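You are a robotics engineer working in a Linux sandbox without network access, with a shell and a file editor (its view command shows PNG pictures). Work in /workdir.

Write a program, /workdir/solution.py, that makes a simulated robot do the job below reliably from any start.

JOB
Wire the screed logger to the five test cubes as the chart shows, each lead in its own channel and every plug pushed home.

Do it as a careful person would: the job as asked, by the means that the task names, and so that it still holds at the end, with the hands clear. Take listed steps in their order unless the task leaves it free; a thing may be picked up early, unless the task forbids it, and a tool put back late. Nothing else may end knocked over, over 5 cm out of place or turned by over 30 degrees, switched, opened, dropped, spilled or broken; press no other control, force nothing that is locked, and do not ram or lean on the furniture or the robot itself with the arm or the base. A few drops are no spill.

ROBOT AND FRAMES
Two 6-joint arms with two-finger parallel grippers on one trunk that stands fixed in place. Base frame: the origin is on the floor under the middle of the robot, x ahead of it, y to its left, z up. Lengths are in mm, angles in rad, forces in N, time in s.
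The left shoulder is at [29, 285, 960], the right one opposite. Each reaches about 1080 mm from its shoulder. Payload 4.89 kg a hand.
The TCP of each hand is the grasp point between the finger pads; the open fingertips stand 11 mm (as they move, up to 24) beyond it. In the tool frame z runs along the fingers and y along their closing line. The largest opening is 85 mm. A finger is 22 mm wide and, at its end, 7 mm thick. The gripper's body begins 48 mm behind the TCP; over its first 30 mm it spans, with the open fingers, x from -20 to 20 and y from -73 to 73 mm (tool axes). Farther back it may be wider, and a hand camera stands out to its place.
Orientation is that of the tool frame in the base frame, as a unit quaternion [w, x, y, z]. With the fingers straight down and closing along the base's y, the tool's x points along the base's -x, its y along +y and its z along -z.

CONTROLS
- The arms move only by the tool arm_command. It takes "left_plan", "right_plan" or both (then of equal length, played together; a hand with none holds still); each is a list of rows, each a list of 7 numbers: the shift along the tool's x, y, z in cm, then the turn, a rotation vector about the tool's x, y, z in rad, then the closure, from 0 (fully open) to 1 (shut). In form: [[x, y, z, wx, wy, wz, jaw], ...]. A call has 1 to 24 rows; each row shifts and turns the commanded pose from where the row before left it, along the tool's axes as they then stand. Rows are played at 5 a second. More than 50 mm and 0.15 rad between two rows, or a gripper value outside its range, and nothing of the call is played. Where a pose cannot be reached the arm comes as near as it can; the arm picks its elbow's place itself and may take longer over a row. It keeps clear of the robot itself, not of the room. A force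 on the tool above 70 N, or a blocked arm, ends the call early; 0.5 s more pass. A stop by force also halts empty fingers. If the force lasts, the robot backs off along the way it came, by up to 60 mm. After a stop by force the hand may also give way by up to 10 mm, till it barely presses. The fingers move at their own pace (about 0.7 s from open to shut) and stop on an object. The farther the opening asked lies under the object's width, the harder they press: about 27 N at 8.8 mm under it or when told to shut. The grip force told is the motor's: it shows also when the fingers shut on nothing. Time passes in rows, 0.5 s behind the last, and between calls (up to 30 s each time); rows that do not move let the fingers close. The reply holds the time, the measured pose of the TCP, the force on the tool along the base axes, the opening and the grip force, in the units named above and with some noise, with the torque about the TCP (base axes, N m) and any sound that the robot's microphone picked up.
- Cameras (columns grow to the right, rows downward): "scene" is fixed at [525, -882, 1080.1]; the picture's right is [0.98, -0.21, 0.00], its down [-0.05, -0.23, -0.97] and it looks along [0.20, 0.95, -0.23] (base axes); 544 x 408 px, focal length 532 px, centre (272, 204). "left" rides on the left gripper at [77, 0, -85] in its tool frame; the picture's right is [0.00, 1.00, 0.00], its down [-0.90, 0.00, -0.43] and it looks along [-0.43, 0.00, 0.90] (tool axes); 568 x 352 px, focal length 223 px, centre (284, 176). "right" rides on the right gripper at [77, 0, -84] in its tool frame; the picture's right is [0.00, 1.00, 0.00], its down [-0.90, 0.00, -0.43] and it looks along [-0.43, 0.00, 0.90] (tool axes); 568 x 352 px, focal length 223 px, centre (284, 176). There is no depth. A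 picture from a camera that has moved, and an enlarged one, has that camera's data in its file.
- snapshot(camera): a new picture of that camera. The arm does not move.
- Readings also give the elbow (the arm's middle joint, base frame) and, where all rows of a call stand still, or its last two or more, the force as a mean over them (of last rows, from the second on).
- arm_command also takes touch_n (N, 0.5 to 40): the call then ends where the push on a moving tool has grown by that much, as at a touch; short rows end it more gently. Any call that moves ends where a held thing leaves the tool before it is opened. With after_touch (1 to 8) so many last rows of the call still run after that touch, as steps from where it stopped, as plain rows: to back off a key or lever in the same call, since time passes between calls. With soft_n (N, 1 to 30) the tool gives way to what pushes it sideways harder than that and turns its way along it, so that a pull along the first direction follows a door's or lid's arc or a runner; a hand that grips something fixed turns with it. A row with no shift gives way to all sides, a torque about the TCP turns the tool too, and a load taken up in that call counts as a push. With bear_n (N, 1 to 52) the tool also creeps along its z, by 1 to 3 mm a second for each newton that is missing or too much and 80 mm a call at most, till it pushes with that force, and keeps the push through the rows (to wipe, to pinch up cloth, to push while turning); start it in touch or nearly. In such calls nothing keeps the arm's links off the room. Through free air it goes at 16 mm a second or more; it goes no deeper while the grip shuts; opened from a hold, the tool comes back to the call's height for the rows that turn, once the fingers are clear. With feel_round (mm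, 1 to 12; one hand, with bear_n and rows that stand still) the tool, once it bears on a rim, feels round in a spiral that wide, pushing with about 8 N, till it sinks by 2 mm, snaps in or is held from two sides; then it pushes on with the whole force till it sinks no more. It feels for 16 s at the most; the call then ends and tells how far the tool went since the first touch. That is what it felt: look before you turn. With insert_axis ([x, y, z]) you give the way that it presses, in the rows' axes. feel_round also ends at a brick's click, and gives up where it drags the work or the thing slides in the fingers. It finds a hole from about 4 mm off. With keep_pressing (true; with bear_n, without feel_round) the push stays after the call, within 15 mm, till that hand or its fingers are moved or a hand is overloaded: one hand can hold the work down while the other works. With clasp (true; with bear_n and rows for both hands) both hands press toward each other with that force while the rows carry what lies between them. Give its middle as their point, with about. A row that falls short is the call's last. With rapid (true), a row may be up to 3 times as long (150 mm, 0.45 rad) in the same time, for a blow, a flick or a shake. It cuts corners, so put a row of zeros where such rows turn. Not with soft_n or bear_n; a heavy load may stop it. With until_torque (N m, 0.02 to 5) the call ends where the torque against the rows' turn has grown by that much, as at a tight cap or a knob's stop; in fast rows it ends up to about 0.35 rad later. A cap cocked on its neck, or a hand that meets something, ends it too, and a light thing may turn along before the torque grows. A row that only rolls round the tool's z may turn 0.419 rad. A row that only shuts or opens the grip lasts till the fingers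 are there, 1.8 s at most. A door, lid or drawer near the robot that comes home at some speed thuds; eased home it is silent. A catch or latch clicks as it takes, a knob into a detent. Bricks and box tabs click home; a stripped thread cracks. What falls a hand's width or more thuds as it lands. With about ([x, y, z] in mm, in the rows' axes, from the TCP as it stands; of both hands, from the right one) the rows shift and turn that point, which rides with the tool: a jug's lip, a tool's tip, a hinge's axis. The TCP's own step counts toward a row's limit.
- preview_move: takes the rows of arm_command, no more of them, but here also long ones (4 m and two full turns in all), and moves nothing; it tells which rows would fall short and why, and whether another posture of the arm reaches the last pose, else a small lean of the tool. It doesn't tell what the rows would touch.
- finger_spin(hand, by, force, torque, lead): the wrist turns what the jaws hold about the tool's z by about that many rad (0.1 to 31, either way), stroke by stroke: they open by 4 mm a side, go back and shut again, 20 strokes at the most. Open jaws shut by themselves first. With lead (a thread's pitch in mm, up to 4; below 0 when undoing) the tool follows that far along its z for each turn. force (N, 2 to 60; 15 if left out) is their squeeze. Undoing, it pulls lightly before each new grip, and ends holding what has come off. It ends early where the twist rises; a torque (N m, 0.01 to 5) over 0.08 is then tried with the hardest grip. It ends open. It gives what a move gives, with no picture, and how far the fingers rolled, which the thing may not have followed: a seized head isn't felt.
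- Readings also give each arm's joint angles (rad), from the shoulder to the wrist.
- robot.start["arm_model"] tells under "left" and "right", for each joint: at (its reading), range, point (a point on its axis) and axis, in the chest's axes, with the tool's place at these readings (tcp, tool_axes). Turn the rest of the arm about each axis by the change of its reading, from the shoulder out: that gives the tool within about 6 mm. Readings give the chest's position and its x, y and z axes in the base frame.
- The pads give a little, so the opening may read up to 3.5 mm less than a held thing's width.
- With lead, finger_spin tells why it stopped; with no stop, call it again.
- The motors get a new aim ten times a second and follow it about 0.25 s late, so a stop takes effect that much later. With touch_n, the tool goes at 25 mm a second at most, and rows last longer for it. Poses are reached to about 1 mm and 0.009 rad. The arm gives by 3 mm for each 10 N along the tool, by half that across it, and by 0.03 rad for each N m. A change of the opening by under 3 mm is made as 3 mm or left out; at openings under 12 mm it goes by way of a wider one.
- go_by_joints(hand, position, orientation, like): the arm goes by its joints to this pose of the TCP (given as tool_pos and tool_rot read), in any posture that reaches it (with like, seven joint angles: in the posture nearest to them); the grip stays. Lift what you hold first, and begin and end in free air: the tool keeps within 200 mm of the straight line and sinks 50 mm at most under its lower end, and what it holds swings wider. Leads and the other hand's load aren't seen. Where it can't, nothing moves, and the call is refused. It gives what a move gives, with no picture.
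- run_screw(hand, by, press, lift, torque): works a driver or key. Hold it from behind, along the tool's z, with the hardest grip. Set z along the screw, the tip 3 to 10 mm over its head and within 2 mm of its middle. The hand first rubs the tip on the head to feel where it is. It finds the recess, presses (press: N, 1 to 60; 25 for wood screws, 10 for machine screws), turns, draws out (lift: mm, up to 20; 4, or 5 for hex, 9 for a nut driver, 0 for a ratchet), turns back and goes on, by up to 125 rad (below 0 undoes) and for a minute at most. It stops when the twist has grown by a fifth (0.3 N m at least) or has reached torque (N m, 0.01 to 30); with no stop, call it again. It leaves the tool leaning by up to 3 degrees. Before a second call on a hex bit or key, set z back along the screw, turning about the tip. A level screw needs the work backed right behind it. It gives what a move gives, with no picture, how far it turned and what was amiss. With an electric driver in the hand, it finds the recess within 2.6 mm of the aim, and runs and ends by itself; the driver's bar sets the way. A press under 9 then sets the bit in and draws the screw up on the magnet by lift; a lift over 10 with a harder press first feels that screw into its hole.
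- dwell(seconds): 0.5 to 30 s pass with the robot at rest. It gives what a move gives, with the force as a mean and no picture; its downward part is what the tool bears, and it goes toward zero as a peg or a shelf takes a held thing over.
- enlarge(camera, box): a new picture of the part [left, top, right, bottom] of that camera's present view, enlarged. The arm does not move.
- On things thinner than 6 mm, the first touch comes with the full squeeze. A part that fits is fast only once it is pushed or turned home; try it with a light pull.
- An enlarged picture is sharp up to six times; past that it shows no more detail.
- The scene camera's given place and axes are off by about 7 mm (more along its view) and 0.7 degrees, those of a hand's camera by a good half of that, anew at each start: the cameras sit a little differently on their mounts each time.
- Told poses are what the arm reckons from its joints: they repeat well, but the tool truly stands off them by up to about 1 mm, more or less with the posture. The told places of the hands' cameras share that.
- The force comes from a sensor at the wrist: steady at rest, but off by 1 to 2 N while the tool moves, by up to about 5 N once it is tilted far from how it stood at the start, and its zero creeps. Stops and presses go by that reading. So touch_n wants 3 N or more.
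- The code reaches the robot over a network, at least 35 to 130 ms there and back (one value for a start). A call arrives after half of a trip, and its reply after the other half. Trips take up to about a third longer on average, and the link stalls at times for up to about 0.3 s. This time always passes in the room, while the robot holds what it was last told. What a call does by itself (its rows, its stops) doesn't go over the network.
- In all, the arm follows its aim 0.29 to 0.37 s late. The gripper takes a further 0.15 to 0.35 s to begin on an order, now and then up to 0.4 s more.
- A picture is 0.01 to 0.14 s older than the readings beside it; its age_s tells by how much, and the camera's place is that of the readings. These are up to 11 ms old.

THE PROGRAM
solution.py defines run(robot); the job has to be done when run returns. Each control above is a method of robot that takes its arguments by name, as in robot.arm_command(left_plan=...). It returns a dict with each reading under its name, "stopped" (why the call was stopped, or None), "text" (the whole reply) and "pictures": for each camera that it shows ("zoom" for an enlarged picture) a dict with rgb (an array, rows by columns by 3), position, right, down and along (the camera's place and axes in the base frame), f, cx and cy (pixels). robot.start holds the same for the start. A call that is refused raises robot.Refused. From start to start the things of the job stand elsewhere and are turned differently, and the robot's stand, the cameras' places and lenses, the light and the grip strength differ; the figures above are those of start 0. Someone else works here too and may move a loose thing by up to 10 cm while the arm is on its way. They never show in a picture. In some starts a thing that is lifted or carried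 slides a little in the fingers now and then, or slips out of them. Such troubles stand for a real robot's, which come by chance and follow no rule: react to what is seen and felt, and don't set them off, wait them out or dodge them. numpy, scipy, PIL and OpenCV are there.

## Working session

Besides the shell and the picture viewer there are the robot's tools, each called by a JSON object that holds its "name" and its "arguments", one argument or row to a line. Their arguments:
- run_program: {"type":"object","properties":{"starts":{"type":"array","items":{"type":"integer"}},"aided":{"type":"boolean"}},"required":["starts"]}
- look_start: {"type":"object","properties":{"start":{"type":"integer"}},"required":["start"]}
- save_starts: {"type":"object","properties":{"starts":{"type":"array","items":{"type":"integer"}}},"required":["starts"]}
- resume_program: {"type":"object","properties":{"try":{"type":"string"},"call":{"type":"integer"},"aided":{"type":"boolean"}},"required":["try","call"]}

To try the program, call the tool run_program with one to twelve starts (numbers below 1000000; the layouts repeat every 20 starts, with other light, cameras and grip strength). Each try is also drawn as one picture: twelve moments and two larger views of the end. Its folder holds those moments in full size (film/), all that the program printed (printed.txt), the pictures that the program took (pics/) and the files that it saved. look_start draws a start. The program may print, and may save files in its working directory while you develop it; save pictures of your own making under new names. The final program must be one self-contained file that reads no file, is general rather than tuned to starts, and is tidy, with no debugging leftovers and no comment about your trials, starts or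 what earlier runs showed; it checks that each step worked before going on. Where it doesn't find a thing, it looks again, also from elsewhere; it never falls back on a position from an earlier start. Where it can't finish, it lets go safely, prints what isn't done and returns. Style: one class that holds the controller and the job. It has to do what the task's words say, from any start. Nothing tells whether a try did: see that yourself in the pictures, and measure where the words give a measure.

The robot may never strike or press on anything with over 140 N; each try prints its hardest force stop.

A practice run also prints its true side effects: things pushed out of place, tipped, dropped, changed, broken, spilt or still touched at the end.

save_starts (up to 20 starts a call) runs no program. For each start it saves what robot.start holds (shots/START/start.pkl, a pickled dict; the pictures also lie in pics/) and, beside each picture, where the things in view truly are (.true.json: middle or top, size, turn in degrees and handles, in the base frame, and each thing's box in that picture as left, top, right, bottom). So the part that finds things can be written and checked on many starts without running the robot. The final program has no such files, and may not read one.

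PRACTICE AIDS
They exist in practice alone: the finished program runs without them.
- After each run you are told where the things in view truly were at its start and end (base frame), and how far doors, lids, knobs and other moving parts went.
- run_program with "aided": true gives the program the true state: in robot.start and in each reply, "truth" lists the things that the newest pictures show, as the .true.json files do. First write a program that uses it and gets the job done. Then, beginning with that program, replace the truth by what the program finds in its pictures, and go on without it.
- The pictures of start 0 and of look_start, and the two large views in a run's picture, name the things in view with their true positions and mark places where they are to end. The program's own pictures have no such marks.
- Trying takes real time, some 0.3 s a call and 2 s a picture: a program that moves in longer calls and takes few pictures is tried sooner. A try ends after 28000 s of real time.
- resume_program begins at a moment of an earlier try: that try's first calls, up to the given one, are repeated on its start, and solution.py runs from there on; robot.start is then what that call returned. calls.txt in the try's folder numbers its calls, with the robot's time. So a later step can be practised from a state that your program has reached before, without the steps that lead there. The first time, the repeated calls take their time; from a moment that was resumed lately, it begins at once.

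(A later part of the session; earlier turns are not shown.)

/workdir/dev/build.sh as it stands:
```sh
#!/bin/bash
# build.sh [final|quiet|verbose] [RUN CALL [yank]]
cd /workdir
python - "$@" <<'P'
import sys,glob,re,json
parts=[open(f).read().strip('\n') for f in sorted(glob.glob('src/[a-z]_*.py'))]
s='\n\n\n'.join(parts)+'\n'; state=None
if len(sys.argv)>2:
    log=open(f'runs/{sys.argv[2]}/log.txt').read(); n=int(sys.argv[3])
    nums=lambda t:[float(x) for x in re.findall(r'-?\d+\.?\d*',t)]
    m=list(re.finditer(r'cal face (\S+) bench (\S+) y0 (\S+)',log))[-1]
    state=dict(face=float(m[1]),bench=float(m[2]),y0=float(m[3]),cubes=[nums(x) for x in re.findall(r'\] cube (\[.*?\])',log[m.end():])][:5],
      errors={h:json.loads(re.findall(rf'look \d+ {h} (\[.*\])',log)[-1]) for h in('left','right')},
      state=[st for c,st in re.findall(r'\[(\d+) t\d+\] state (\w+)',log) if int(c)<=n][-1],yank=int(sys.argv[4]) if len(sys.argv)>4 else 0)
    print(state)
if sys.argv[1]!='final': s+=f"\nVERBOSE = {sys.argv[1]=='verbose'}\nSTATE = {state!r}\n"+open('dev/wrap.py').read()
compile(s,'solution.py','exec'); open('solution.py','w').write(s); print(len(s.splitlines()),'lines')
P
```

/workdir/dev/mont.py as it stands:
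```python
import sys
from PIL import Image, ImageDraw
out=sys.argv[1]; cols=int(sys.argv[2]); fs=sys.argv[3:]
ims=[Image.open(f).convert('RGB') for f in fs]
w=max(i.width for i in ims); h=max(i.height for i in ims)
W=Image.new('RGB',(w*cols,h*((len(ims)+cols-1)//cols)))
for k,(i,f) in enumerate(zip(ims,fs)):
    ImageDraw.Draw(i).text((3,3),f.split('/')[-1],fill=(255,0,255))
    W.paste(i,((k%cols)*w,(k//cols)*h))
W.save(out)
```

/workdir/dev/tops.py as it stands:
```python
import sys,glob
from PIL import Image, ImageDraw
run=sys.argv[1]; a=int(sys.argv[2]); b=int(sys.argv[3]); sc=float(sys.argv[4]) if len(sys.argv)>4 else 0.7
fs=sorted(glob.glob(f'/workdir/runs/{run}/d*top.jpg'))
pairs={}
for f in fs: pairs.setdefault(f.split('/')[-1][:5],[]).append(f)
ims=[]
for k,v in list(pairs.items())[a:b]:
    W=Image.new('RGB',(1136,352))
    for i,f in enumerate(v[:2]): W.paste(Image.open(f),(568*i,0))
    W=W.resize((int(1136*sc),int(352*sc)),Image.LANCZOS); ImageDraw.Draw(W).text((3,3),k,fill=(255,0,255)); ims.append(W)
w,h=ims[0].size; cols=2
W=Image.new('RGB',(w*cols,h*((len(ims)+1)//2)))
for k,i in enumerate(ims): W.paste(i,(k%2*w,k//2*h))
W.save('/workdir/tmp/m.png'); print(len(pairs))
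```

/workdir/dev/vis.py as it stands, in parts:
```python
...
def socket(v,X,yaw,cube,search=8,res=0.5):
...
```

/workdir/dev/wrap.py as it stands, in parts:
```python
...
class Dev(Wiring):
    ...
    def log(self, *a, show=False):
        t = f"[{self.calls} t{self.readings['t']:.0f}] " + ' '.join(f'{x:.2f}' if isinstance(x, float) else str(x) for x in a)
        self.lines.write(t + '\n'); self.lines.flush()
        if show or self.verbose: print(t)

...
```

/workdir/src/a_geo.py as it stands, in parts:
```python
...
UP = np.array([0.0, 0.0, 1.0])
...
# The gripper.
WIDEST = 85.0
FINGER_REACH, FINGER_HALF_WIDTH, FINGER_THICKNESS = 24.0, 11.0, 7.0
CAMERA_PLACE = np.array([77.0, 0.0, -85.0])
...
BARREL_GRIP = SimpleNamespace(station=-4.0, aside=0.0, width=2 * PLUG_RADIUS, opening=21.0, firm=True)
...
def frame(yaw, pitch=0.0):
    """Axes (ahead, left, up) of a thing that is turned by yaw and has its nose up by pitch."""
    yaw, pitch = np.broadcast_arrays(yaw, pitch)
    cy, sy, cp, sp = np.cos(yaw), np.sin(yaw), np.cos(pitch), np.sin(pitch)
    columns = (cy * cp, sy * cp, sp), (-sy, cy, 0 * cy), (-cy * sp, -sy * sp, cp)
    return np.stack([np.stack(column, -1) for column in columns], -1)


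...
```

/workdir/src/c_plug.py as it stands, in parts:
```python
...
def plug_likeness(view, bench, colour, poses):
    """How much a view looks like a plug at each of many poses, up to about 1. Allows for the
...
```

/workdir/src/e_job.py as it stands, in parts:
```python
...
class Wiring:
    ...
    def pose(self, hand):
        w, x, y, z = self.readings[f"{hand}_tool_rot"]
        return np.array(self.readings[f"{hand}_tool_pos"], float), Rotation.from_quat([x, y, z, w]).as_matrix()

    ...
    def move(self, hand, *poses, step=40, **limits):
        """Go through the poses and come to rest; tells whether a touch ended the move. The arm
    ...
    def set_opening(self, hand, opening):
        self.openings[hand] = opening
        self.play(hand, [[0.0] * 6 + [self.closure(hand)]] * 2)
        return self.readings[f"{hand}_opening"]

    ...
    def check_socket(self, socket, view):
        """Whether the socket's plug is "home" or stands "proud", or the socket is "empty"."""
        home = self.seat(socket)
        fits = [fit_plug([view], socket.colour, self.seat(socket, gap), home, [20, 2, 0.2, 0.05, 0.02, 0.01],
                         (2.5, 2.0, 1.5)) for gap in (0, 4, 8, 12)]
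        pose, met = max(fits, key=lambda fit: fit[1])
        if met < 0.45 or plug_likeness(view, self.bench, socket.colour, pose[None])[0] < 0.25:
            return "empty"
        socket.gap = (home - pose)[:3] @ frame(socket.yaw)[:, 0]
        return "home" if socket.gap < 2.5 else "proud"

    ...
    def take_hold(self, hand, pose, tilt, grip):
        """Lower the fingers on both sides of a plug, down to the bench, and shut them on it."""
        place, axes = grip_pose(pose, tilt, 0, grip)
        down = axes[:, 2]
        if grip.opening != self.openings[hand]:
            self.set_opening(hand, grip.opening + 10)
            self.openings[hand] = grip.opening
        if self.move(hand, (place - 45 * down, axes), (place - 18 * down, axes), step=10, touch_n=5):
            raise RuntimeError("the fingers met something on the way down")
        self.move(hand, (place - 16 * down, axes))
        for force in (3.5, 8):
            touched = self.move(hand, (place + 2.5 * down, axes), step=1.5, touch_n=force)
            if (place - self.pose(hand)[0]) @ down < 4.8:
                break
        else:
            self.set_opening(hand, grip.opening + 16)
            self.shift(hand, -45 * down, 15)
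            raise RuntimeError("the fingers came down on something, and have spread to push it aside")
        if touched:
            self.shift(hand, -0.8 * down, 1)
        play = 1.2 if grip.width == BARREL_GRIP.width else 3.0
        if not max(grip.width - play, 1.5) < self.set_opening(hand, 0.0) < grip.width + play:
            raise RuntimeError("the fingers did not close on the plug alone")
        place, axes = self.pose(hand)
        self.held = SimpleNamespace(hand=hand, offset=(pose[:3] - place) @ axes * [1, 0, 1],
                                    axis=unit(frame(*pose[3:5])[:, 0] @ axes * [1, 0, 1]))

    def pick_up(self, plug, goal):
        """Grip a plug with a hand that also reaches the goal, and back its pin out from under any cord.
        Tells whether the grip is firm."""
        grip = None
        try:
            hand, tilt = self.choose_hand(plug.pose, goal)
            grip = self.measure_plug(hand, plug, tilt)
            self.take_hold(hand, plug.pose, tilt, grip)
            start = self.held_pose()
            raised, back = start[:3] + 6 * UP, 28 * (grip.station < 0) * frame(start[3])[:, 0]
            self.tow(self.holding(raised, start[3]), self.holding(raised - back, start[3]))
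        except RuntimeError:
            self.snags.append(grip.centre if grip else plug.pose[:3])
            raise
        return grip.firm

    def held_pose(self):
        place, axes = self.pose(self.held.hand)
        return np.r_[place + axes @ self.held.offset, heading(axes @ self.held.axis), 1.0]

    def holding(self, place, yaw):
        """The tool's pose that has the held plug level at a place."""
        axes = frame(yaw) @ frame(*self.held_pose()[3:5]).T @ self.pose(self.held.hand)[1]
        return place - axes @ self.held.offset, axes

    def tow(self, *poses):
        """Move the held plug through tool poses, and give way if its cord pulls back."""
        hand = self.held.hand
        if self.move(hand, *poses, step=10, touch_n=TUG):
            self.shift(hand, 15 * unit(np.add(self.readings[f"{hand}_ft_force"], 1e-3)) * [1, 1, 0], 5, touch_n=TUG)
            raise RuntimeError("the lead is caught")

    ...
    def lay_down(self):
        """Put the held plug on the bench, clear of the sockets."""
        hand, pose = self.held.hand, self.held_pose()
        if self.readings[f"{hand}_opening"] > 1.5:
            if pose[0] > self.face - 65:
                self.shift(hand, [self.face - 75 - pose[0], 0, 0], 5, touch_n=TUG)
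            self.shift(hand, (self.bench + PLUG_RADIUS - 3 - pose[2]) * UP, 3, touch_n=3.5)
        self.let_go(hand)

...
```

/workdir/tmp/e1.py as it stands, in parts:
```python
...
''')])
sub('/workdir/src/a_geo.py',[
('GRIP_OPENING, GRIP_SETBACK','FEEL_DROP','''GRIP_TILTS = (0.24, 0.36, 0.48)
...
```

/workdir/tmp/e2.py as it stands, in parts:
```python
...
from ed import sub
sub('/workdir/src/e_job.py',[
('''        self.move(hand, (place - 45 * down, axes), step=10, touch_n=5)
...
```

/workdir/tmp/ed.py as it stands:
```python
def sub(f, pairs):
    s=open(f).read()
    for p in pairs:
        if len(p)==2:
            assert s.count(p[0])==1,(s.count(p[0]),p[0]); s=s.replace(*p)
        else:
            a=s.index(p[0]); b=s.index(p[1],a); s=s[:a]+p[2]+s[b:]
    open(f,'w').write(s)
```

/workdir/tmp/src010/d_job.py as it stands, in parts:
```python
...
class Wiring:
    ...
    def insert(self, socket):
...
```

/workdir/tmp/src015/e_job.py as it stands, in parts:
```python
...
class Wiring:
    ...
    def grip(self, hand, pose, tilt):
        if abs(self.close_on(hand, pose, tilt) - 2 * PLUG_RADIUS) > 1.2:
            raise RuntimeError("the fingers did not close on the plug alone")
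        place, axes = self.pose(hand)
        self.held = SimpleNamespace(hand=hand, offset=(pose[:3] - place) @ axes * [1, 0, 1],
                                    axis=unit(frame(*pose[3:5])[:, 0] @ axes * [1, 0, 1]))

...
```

{"name": "resume_program", "arguments": {
  "try": "015_start3",
  "call": 457,
  "aided": true
}}

```text
start 3: the program ran to its end; ended at 1580 s after 394 calls; force stops 0; side effects: none; picture: runs/017_start3/film.png
truly, at the start (base frame, mm): red lead middle [703.0, 93.0, 744.0]; red plug middle [772.0, 168.0, 747.0], turned -61.0 degrees; red plug middle [808.0, 111.0, 747.0], turned -65.0 degrees; yellow lead middle [645.0, 294.0, 739.0]; yellow plug middle [740.0, 333.0, 747.0], turned -84.0 degrees; yellow plug middle [746.0, 275.0, 747.0], turned -84.0 degrees; blue lead middle [682.0, -261.0, 744.0]; blue plug middle [782.0, -239.0, 747.0], turned -94.0 degrees; blue plug middle [779.0, -299.0, 747.0], turned -94.0 degrees; green lead middle [706.0, 50.0, 744.0]; green plug middle [807.0, 21.0, 747.0], turned -122.0 degrees; green plug middle [772.0, -28.0, 747.0], turned -122.0 degrees; white lead middle [676.0, -168.0, 742.0]; white plug middle [762.0, -111.0, 747.0], turned -73.0 degrees; white plug middle [780.0, -169.0, 747.0], turned -73.0 degrees; mortar cube middle [923.0, -254.0, 775.0], turned -90.0 degrees
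truly, at the end (base frame, mm): red lead middle [790.0, 133.0, 758.0]; red plug middle [875.0, 251.0, 775.0], turned -89.0 degrees; red plug middle [876.0, 36.0, 775.0], turned -91.0 degrees; yellow lead middle [780.0, 86.0, 758.0]; yellow plug middle [875.0, 173.0, 775.0], turned -89.0 degrees; yellow plug middle [876.0, -2.0, 775.0], turned -91.0 degrees; blue lead middle [784.0, -145.0, 760.0]; blue plug middle [875.0, -41.0, 775.0], turned -89.0 degrees; blue plug middle [875.0, -254.0, 775.0], turned -91.0 degrees; green lead middle [781.0, 2.0, 754.0]; green plug middle [875.0, 95.0, 775.0], turned -90.0 degrees; green plug middle [876.0, -78.0, 775.0], turned -90.0 degrees; white lead middle [779.0, -149.0, 756.0]; white plug middle [876.0, -116.0, 775.0], turned -90.0 degrees; white plug middle [876.0, -176.0, 775.0], turned -90.0 degrees; dark stain pot middle [713.0, 565.0, 763.0], turned -90.0 degrees
[392 t1580] END hhhhhhhhhh socke socke wL gL @-28 !lead is caught.! gL @-28 !the plug alone.! gL @-28 !the plug alone.! >gL @-28 !the plug alone.! >gL @-28 !the plug alone.! >gL @31 !push it aside.! >gL @-28 !the plug alone.! >gL rR @-28 rR @31 >gL @-28 rR gL
```

```bash
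cd /workdir && grep '^\[' runs/017_start3/log.txt | grep -v "held\|hole by\|\] cube\|\] hand" | cut -c1-165 | head -75; python dev/tops.py 017_start3 0 16 0.6; cp tmp/m.png tmp/m1.png; python dev/mont.py tmp/m.png 4 $(ls runs/017_start3/*near.jpg | sed -n '3~2p' | head -12) runs/017_start3/*logger.jpg
```

```text
[0 t843] cal face 888.33 bench 739.67 y0 -41.02
[3 t848] logger [888.3 -41.  774.7] yaw 0.00 dx 0.00
[10 t863] grip miss(tool) [-0.3  0.1  1.8] op 13.90 force 30.50
[22 t887] SOCKET far white home -> empty 0.37 0.18 12.64
[25 t892] logger [888.3 -40.7 774.7] yaw 0.00 dx -0.01
[28 t894] SOCKET near white home -> empty 0.15 -0.10 14.07
[28 t894] state hhehhehhhe g0.91/0.36/0 r0.87/1.05/3 w0.90/0.00/6
[28 t894] ACT wL
[35 t905] plug white [ 855.1 -110.6  748.4] [2.  1.4] 1.03 met 0.97 clutter 0.00 grip (-4, 0.0, 21.0) true [ 856.  -110.1  747.     2.    90. ]
[39 t915] grip miss(tool) [-0.3 -0.4  1.5] op 13.90 force 30.30
[53 t940] inserted white heard: snap
[62 t957] state hhehhehhhh g0.94/0.52/-3 r0.88/1.22/3
[62 t957] ACT gL
[68 t965] plug green [851.6  49.7 747.4] [-0.8  1.5] 1.02 met 0.74 clutter 0.24 grip (-28, -1.1, 13.2) true [852.  50. 747.  -1.  90.]
[73 t977] grip miss(tool) [-1.   0.2  0.5] op 8.40 force 30.70
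[75 t979] SETBACK Setback: the lead is caught.
[88 t1004] state hhehhehhhh g0.88/0.19/-12 r0.86/0.28/-15
[88 t1004] ACT gL
[94 t1011] plug green [820.5  40.5 747.3] [-11.1   1.4] 1.02 met 0.87 clutter 0.20 grip (-28, -1.1, 13.2) true [820.   40.4 747.  -11.   90. ]
[100 t1023] grip miss(tool) [-0.5 -0.3 -3.1] op 1.90 force 25.80
[100 t1023] SETBACK Setback: the fingers did not close on the plug alone.
[111 t1044] state hhehhehhhh g0.88/0.19/-15 r0.87/0.26/-15
[111 t1044] ACT gL
[117 t1052] plug green [825.5  40.9 747. ] [-11.4   1.6] 1.02 met 0.87 clutter 0.50 grip (-28, -1.1, 13.2) true [825.   40.4 747.  -11.   90. ]
[123 t1065] grip miss(tool) [-1.4  0.3 -3.7] op 3.60 force 27.40
[123 t1065] SETBACK Setback: the fingers did not close on the plug alone.
[134 t1086] state hhehhehhhh g0.89/0.47/-15 r0.92/0.26/-18
[134 t1086] spot gL [818.3 105.2] 0.44
[134 t1086] ACT >gL
[140 t1094] plug green [828.3  41.4 747.2] [-11.9   1.6] 1.02 met 0.88 clutter 0.49 grip (-28, -0.6, 14.2) true [828.   41.4 747.  -12.   90. ]
[146 t1106] grip miss(tool) [-1.2 -0.2 -3.6] op 3.10 force 27.20
[146 t1106] SETBACK Setback: the fingers did not close on the plug alone.
[157 t1127] state hhehhehhhh g0.91/0.37/-15 r0.91/0.26/-15
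[157 t1127] spot gL [818.3 107. ] 0.45
[157 t1127] ACT >gL
[163 t1135] plug green [831.2  43.7 747. ] [-9.7  1.6] 1.03 met 0.63 clutter 0.49 grip (-28, -0.6, 14.2) true [831.   43.3 747.  -10.   90. ]
[169 t1147] grip miss(tool) [-0.8  0.6 -4. ] op 3.60 force 27.10
[169 t1147] SETBACK Setback: the fingers did not close on the plug alone.
[180 t1168] state hhehhehhhh g0.91/0.49/-12 r0.90/0.27/-12
[180 t1168] spot gL [818.3 109.3] 0.45
[180 t1168] ACT >gL
[186 t1178] plug green [833.4  44.9 746.5] [-9.   1.7] 1.03 met 0.83 clutter 0.49 grip (31, -1.1, 12.0) true [833.   45.3 747.   -9.   90. ]
[193 t1190] grip miss(tool) [ -0.   -0.6 -55.6] op 28.10 force 0.10
[193 t1190] SETBACK Setback: the fingers came down on something, and have spread to push it aside.
[202 t1208] state hhehhehhhh g0.93/0.19/-9 r0.93/0.26/-9
[202 t1208] spot gL [818.3 112.1] 0.46
[202 t1208] ACT >gL
[208 t1218] plug green [837.9  47.8 747.6] [-7.3  1.4] 1.03 met 0.53 clutter 0.20 grip (-28, -1.1, 13.2) true [838.   47.3 747.   -8.   90. ]
[214 t1230] grip miss(tool) [-0.9 -0.6 -3.4] op 2.90 force 30.60
[214 t1230] SETBACK Setback: the fingers did not close on the plug alone.
[225 t1251] state hhehhehhhh g0.92/0.00/-3 r0.89/0.00/9
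[225 t1251] spot gL [818.3 135. ] 1.27
[225 t1251] ACT >gL
[231 t1260] plug green [840.8  51.9 747.6] [-3.1  1.4] 1.01 met 0.96 clutter 0.00 grip (-4, 0.0, 21.0) true [841.   52.1 747.   -3.   90. ]
[235 t1269] grip miss(tool) [-0.8  0.5  0.7] op 13.90 force 30.60
[249 t1303] state hhehhehhhh g0.95/0.00/24 r0.81/0.17/39
[249 t1303] ACT rR
[255 t1310] plug red [811.6 167.6 748.8] [36.4 -1.1] 0.99 met 0.64 clutter 0.17 grip (-28, 0.0, 15.4) true [811.4 167.8 748.   36.   87. ]
[260 t1321] grip miss(tool) [ 0.1 -0.6  2. ] op 8.40 force 31.10
[261 t1323] spot rR [763.3 197.6] 0.38
[274 t1353] state hhehhehhhh g0.87/0.24/51 r0.99/0.50/54
[274 t1353] ACT rR
[280 t1359] plug red [753.3 210.1 747.3] [51.9  1.2] 1.02 met 0.82 clutter 0.40 grip (31, -1.1, 12.0) true [752.8 210.4 747.   52.   90. ]
[286 t1372] grip miss(tool) [-0.9 -0.6 -0.8] op 3.60 force 26.10
[287 t1373] spot rR [818.3 126.1] 0.94
[301 t1407] state hhehhehhhh g0.99/0.23/57 r0.85/0.00/-21
[301 t1407] spot gL [818.3  85.7] 1.03
[301 t1407] ACT >gL
[307 t1414] plug green [785.9 145.9 749.7] [55.1 -5.5] 1.00 met 0.60 clutter 0.20 grip (-28, 1.1, 13.2) true [785.9 146.3 748.   56.   85. ]
[312 t1425] grip miss(tool) [ 0.2 -0.1  2.4] op 7.90 force 30.90
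[326 t1456] state hhehhehhhh g0.99/0.00/21 r0.85/0.00/-42
[326 t1456] ACT rR
[332 t1463] plug red [830.7 122.6 747.5] [-45.7   1.5] 1.01 met 0.95 clutter 0.00 grip (-4, 0.0, 21.0) true [830.6 122.4 747.  -46.   90. ]
[337 t1473] grip miss(tool) [-0.8  0.6  0. ] op 13.90 force 30.40
[351 t1503] inserted red heard: snap
15
```

View /workdir/tmp/m1.png

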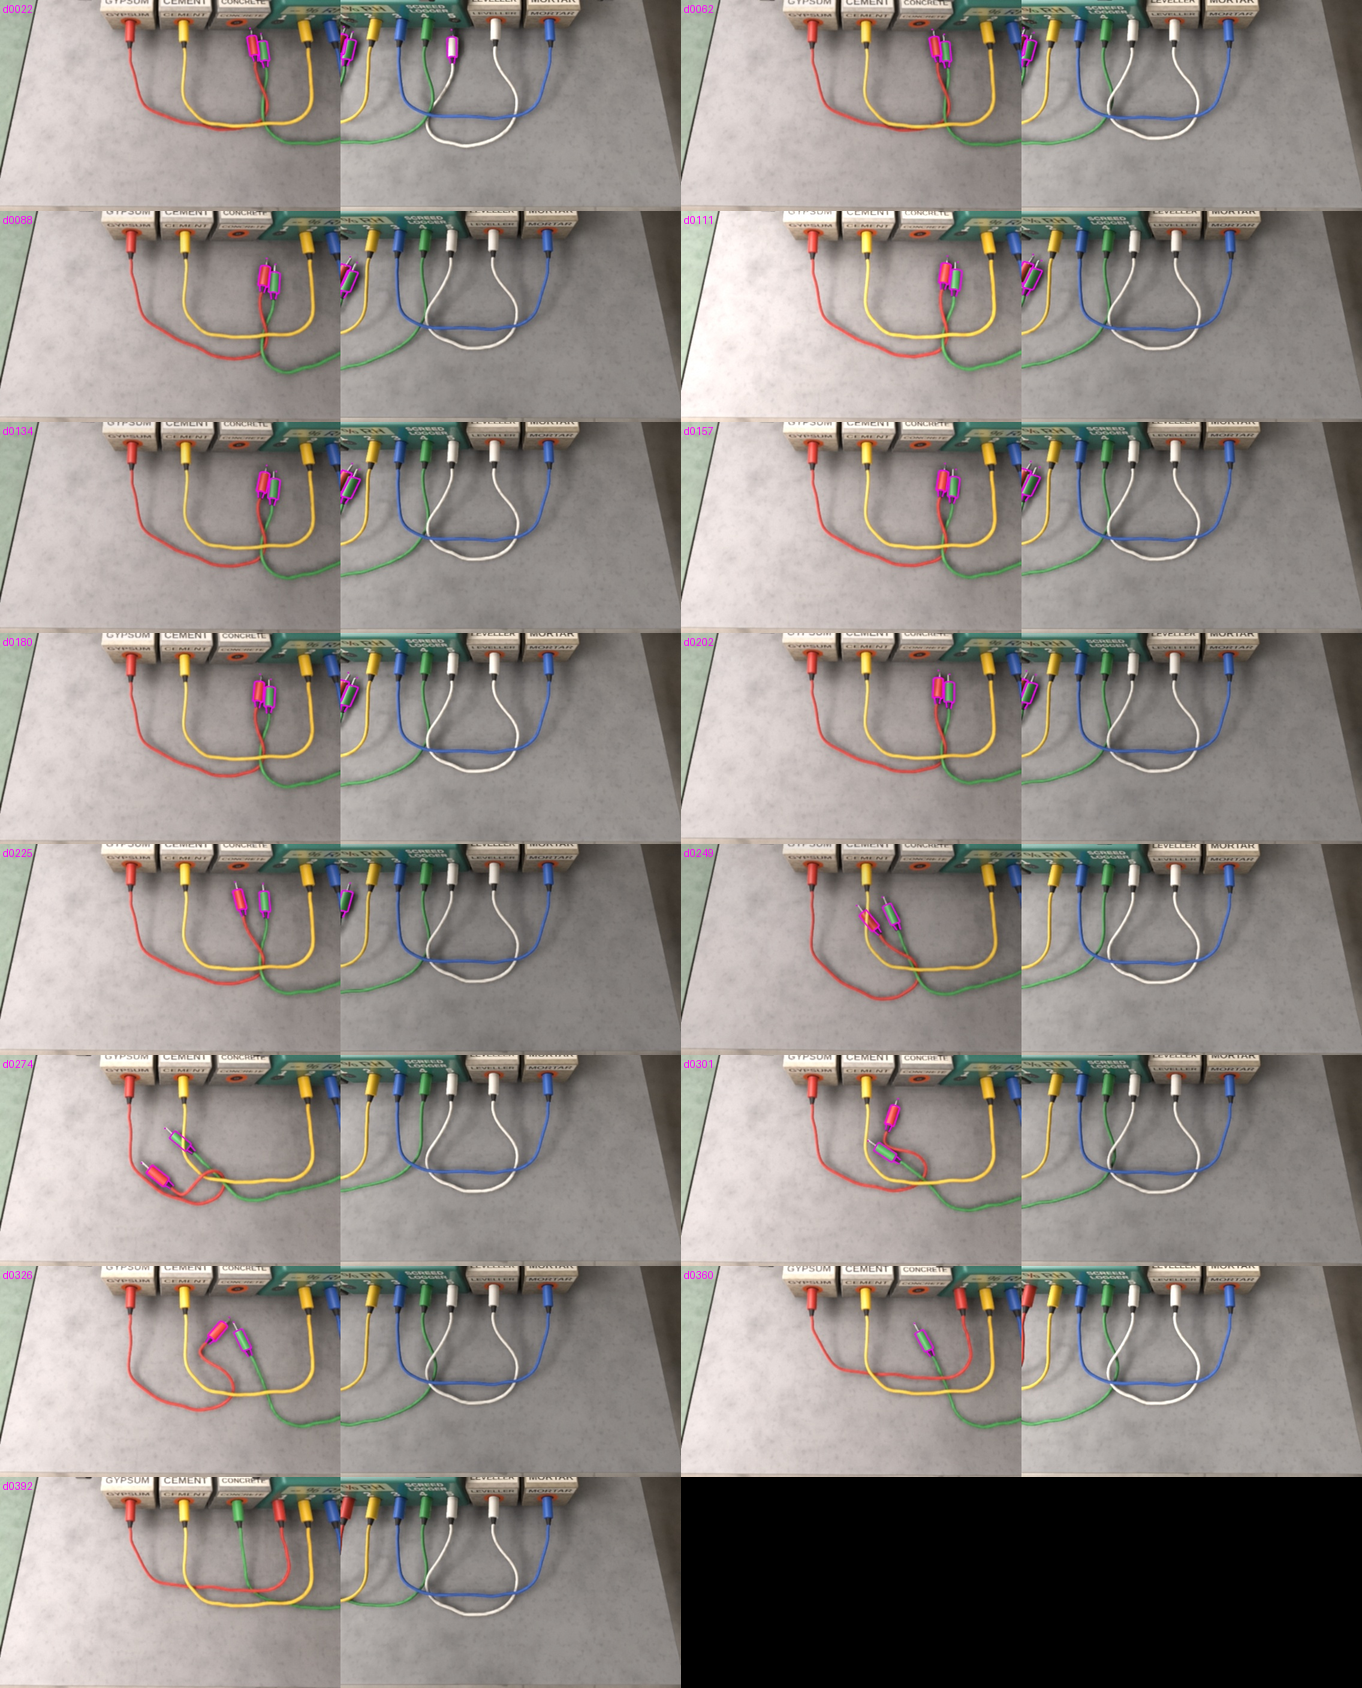

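```bash
cd /workdir && awk '/^\[10 /,/^\[22 /' runs/017_start3/log.txt | head -5 | cut -c1-150; awk '/^\[68 /,/^\[88 /' runs/017_start3/log.txt | head -14 | cut -c1-190; awk '/^\[186 /,/^\[193 /' runs/017_start3/log.txt | cut -c1-150; grep -A14 '^\[691\|^\[49[67]' runs/015_start3/log.txt | head -0; grep '^\[' runs/015_start3/log.txt | awk '/^\[513 /,/^\[660 /' | grep -v "cube\|hand\|far" | cut -c1-130 | head -30
```

```text
[10 t863] grip miss(tool) [-0.3  0.1  1.8] op 13.90 force 30.50
   11 t866.3 right n=13 {'touch_n': 12} pos [843.0, -112.6, 791.4] F [0.0, 0.2, 0.4] op 13.9  heard: pop
   12 t867.8 right n=2 {} pos [843.0, -112.6, 791.4] F [-0.1, -0.1, 0.0] op 23.5  
   13 t869.3 right n=4 {} pos [832.3, -112.5, 835.3] F [-0.9, 0.0, 0.3] op 23.5  
   14 t872.7 right n=14 {} pos [559.1, -420.6, 1018.5] F [-0.1, 0.3, 0.1] op 23.5  
[68 t965] plug green [851.6  49.7 747.4] [-0.8  1.5] 1.02 met 0.74 clutter 0.24 grip (-28, -1.1, 13.2) true [852.  50. 747.  -1.  90.]
   69 t967.4 left n=2 {} pos [826.5, 50.3, 838.0] F [0.0, -1.5, 0.3] op 24.0  
   70 t970.7 left n=8 {'touch_n': 5} pos [813.8, 49.3, 784.3] F [0.0, -1.6, 0.4] op 13.2  
   71 t971.8 left n=2 {} pos [813.8, 49.0, 782.3] F [0.1, -1.4, 0.6] op 13.2  
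   72 t975.2 left n=14 {'touch_n': 3.5} pos [818.6, 49.5, 766.3] F [-0.8, -1.1, 2.8] op 13.2  
   73 t976.9 left n=2 {} pos [819.4, 49.2, 766.0] F [-0.2, -0.8, 3.9] op 8.4  
[73 t977] grip miss(tool) [-1.   0.2  0.5] op 8.40 force 30.70
   74 t978.0 left n=5 {'touch_n': 4.5} pos [819.4, 48.5, 770.3] F [-0.6, -1.4, 3.0] op 3.6 stopped in row 2 (left hand): the force on the tool changed  
   75 t979.3 left n=3 {'touch_n': 4.5} pos [817.3, 42.8, 771.2] F [0.6, -0.7, 0.7] op 2.9  
[75 t979] SETBACK Setback: the lead is caught.
   76 t981.8 left n=9 {'touch_n': 4.5} pos [781.2, 42.6, 771.4] F [0.5, -1.4, 0.5] op 2.9  
   77 t983.0 left n=4 {'touch_n': 3.5} pos [781.4, 42.5, 770.9] F [0.5, -1.5, 1.1] op 3.1 stopped in row 3 (left hand): the force on the tool changed  
   78 t984.4 left n=2 {} pos [781.3, 42.6, 770.9] F [0.4, -1.6, 0.1] op 22.8  
   79 t986.1 left n=5 {} pos [770.5, 43.0, 814.5] F [0.1, -2.0, 0.0] op 22.8  
[186 t1178] plug green [833.4  44.9 746.5] [-9.   1.7] 1.03 met 0.83 clutter 0.49 grip (31, -1.1, 12.0) true [833.   45.3 747.   -9.   90. ]
   187 t1178.8 left n=2 {} pos [808.6, 48.2, 838.0] F [-0.3, -1.0, 0.1] op 21.1  
   188 t1182.7 left n=9 {'touch_n': 5} pos [853.8, 40.2, 784.0] F [-0.2, -0.9, 0.5] op 12.0  
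   189 t1183.8 left n=2 {} pos [853.9, 40.1, 781.7] F [-0.5, -1.6, 0.4] op 12.0  
   190 t1185.6 left n=14 {'touch_n': 3.5} pos [855.2, 39.2, 778.9] F [0.0, -1.3, 0.9] op 12.0 stopped in row 6 (left hand): the force on the tool chan
   191 t1187.3 left n=11 {'touch_n': 8} pos [856.0, 38.9, 778.3] F [-1.0, -1.7, 2.6] op 12.0 stopped in row 6 (left hand): the force on the tool chang
   192 t1188.8 left n=2 {} pos [855.4, 40.0, 779.4] F [-1.2, -1.0, 5.2] op 28.1  
   193 t1190.3 left n=4 {} pos [843.8, 41.5, 820.5] F [-0.3, -1.1, 0.0] op 28.1  
[193 t1190] grip miss(tool) [ -0.   -0.6 -55.6] op 28.10 force 0.10
[513 t950] SOCKET near white home -> home 0.52 0.89 0.74
[516 t953] SOCKET near yellow home -> proud 0.92 0.77 9.57
[519 t956] SOCKET near blue home -> proud 0.92 0.65 14.53
[522 t958] SOCKET near green home -> empty 0.41 0.61 13.90
[522 t958] state hhehheppee g0.86/0.46/78 r0.68/0.25/117 g0.62/0.41/-12 w0.82/0.01/-3
[522 t958] ACT againyR
[529 t975] grip miss(tool) [ 0.1 -0.9  2.8] op 13.90 force 30.90
[537 t988] inserted yellow NO SNAP
[549 t1012] SOCKET near white home -> empty 0.41 0.90 0.61
[552 t1016] SOCKET near yellow home -> proud 0.95 0.75 10.24
[555 t1019] SOCKET near green empty -> proud 0.94 0.69 5.64
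[558 t1022] SOCKET near white empty -> empty 0.34 0.40 0.02
[558 t1022] state hheehepppe g0.88/0.47/75 w0.85/0.03/3 r0.73/0.27/-63 w0.81/0.02/6
[558 t1022] ACT againyR
[565 t1038] grip miss(tool) [-0.1 -1.   2.5] op 13.70 force 31.20
[573 t1052] inserted yellow NO SNAP
[589 t1081] SOCKET near white empty -> home 0.98 0.87 0.07
[592 t1084] SOCKET near yellow home -> proud 0.72 0.71 12.81
[595 t1087] SOCKET near white empty -> empty 0.29 0.62 4.63
[595 t1087] state hhehhepppe g0.85/0.53/81 r0.73/0.27/-63 w0.61/0.25/-87
[595 t1087] ACT againyR
[602 t1104] grip miss(tool) [ 0.1 -1.3  2.7] op 13.90 force 31.20
[608 t1116] SETBACK Setback: the yellow plug did not snap in.
[628 t1153] SOCKET near blue proud -> proud 0.54 0.51 11.26
[631 t1157] SOCKET near white empty -> home 0.47 0.29 0.50
[631 t1157] state hhehheepph g0.86/0.51/87 r0.79/0.15/-66 y0.70/0.01/-3
[631 t1157] ACT againbL
[638 t1172] grip miss(tool) [-0.   0.1 -7.9] op 21.60 force 0.10
[638 t1172] SETBACK Setback: the fingers did not get down.
[650 t1195] SOCKET near yellow empty -> empty 0.44 0.44 12.77
```

```bash
cd /workdir && cat > tmp/x.py <<'P'
import re,glob,numpy as np
H=[];E=[]
for run in sorted(glob.glob('/workdir/runs/015_*'))+['/workdir/runs/017_start3']:
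    buf=[]
    for l in open(run+'/log.txt'):
        m=re.match(r'\s+socket (\w+) (\w+) met (\S+) like (\S+) gap (\S+)',l)
        if m: buf.append((m[1],m[2],*map(float,m.groups()[2:])))
        m=re.match(r'\[(\d+) t\d+\] state (\w+)',l)
        if m:
            if len(buf)==10 and not (run.endswith('015_start3') and int(m[1])>480):
                for b,s in zip(buf,m[2]): (H if s=='h' else E).append((*b[2:],b[0],run[-7:],m[1]))
            buf=[]
for n,A in (('home',H),('empty',E)):
    a=np.array([x[:3] for x in A]); print(n,len(a)); print(np.percentile(a,[0,1,5,50,95,99,100],axis=0).T.round(2))
print(sorted(H,key=lambda x:x[0]+x[1])[:6]); print(sorted(E,key=lambda x:-x[0]-x[1])[:8])
P
python tmp/x.py; grep -h "SOCKET" runs/015_start{1,5,8,9,10,11,12}/log.txt
```

```text
home 842
[[ 0.47  0.6   0.66  0.77  0.9   0.91  0.93]
 [ 0.45  0.64  0.72  0.83  0.94  0.96  0.97]
 [-2.3  -1.9  -1.5  -0.7   0.3   0.5   1.7 ]]
empty 728
[[ 0.    0.    0.    0.09  0.19  0.25  0.31]
 [-0.26 -0.14 -0.1   0.    0.    0.    0.  ]
 [-4.5  -4.3  -4.2   0.   15.06 16.17 20.7 ]]
[(0.77, 0.45, -0.8, 'yellow', '_start5', '414'), (0.77, 0.46, -0.9, 'yellow', '_start5', '438'), (0.78, 0.48, -0.8, 'yellow', '_start5', '471'), (0.61, 0.74, -0.8, 'yellow', '_start3', '407'), (0.66, 0.7, -1.1, 'green', '_start5', '471'), (0.8, 0.57, -0.5, 'white', '_start5', '152')]
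[(0.27, 0.0, 6.4, 'white', '_start1', '401'), (0.24, 0.0, 8.3, 'white', '_start1', '613'), (0.29, -0.05, 0.6, 'white', '_start3', '145'), (0.24, -0.01, -1.2, 'white', '_start1', '943'), (0.31, -0.09, 0.1, 'white', '_start1', '552'), (0.22, 0.0, 8.3, 'green', '_start3', '62'), (0.23, -0.02, -1.0, 'white', '_start1', '638'), (0.23, -0.02, -1.0, 'white', '_start1', '956')]
[241 t435] SOCKET far white home -> empty 0.44 0.93 -0.83
[244 t440] SOCKET near white home -> home 0.97 0.90 -1.00
```

```bash
cd /workdir && python - <<'P'
import sys; sys.path.insert(0,'/workdir/tmp')
from ed import sub
sub('/workdir/src/e_job.py',[
('''        if met < 0.45 or plug_likeness(view, self.bench, socket.colour, pose[None])[0] < 0.25:
''','''        if plug_likeness(view, self.bench, socket.colour, pose[None])[0] < max(0.25, 0.95 - met):
'''),
('''        play = 1.2 if grip.width == BARREL_GRIP.width else 3.0
        if not max(grip.width - play, 1.5) < self.set_opening(hand, 0.0) < grip.width + play:
''','''        least, most = (grip.width - 1.2, grip.width + 1.2) if grip.firm else (NOTHING_HELD, grip.width + 2.5)
        if not least < self.set_opening(hand, 0.0) < most:
'''),
('''_opening"] > 1.5:''','''_opening"] > NOTHING_HELD:'''),
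('''            start = self.held_pose()
            raised, back = start[:3] + 6 * UP, 28 * (grip.station < 0) * frame(start[3])[:, 0]
            self.tow(self.holding(raised, start[3]), self.holding(raised - back, start[3]))
''','''            start = self.held_pose()
            raised = start[:3] + 6 * UP
            self.move(hand, self.holding(raised, start[3]), step=6, touch_n=12)
            if grip.station < 0:
                self.tow(self.holding(raised - 28 * frame(start[3])[:, 0], start[3]))
''')])
sub('/workdir/src/a_geo.py',[("WIDEST = 85.0\n","WIDEST, NOTHING_HELD = 85.0, 1.2\n")])
P
dev/build.sh quiet 015_start1 357 >/dev/null
```

```text
(no output)
```

{"name": "resume_program", "arguments": {
  "try": "015_start1",
  "call": 357,
  "aided": true
}}

```text
start 1: the program ran to its end; ended at 1129 s after 278 calls; force stops 0; side effects: none; picture: runs/018_start1/film.png
truly, at the start (base frame, mm): red lead middle [590.0, 125.0, 738.0]; red plug middle [685.0, 161.0, 747.0], turned -86.0 degrees; red plug middle [689.0, 103.0, 747.0], turned -86.0 degrees; yellow lead middle [644.0, 304.0, 743.0]; yellow plug middle [747.0, 315.0, 747.0], turned -101.0 degrees; yellow plug middle [735.0, 256.0, 747.0], turned -101.0 degrees; blue lead middle [628.0, -277.0, 744.0]; blue plug middle [717.0, -234.0, 747.0], turned -84.0 degrees; blue plug middle [735.0, -299.0, 747.0], turned -85.0 degrees; green lead middle [626.0, -22.0, 743.0]; green plug middle [727.0, -4.0, 747.0], turned -97.0 degrees; green plug middle [720.0, -63.0, 747.0], turned -97.0 degrees; white lead middle [635.0, -161.0, 743.0]; white plug middle [748.0, -143.0, 747.0], turned -95.0 degrees; white plug middle [718.0, -202.0, 747.0], turned -97.0 degrees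; cement cube middle [873.0, 174.0, 775.0], turned -90.0 degrees
truly, at the end (base frame, mm): red lead middle [737.0, 143.0, 756.0]; red plug middle [826.0, 252.0, 775.0], turned -90.0 degrees; red plug middle [826.0, 36.0, 775.0], turned -91.0 degrees; yellow lead middle [731.0, 85.0, 756.0]; yellow plug middle [825.0, 174.0, 775.0], turned -90.0 degrees; yellow plug middle [826.0, -2.0, 775.0], turned -90.0 degrees; blue lead middle [733.0, -151.0, 762.0]; blue plug middle [826.0, -40.0, 775.0], turned -90.0 degrees; blue plug middle [826.0, -254.0, 775.0], turned -90.0 degrees; green lead middle [731.0, 8.0, 754.0]; green plug middle [825.0, 96.0, 775.0], turned -90.0 degrees; green plug middle [826.0, -78.0, 775.0], turned -91.0 degrees; white lead middle [755.0, -103.0, 768.0]; white plug middle [826.0, -116.0, 775.0], turned -90.0 degrees; white plug middle [825.0, -175.0, 775.0], turned -91.0 degrees; dark stain pot middle [663.0, 565.0, 763.0], turned -90.0 degrees
[276 t1129] END hhhhhhhhhh rL yR yL @31 yL wR @-28 wR bL bR
```

```bash
cd /workdir && dev/build.sh quiet
```

```text
1522 lines
```

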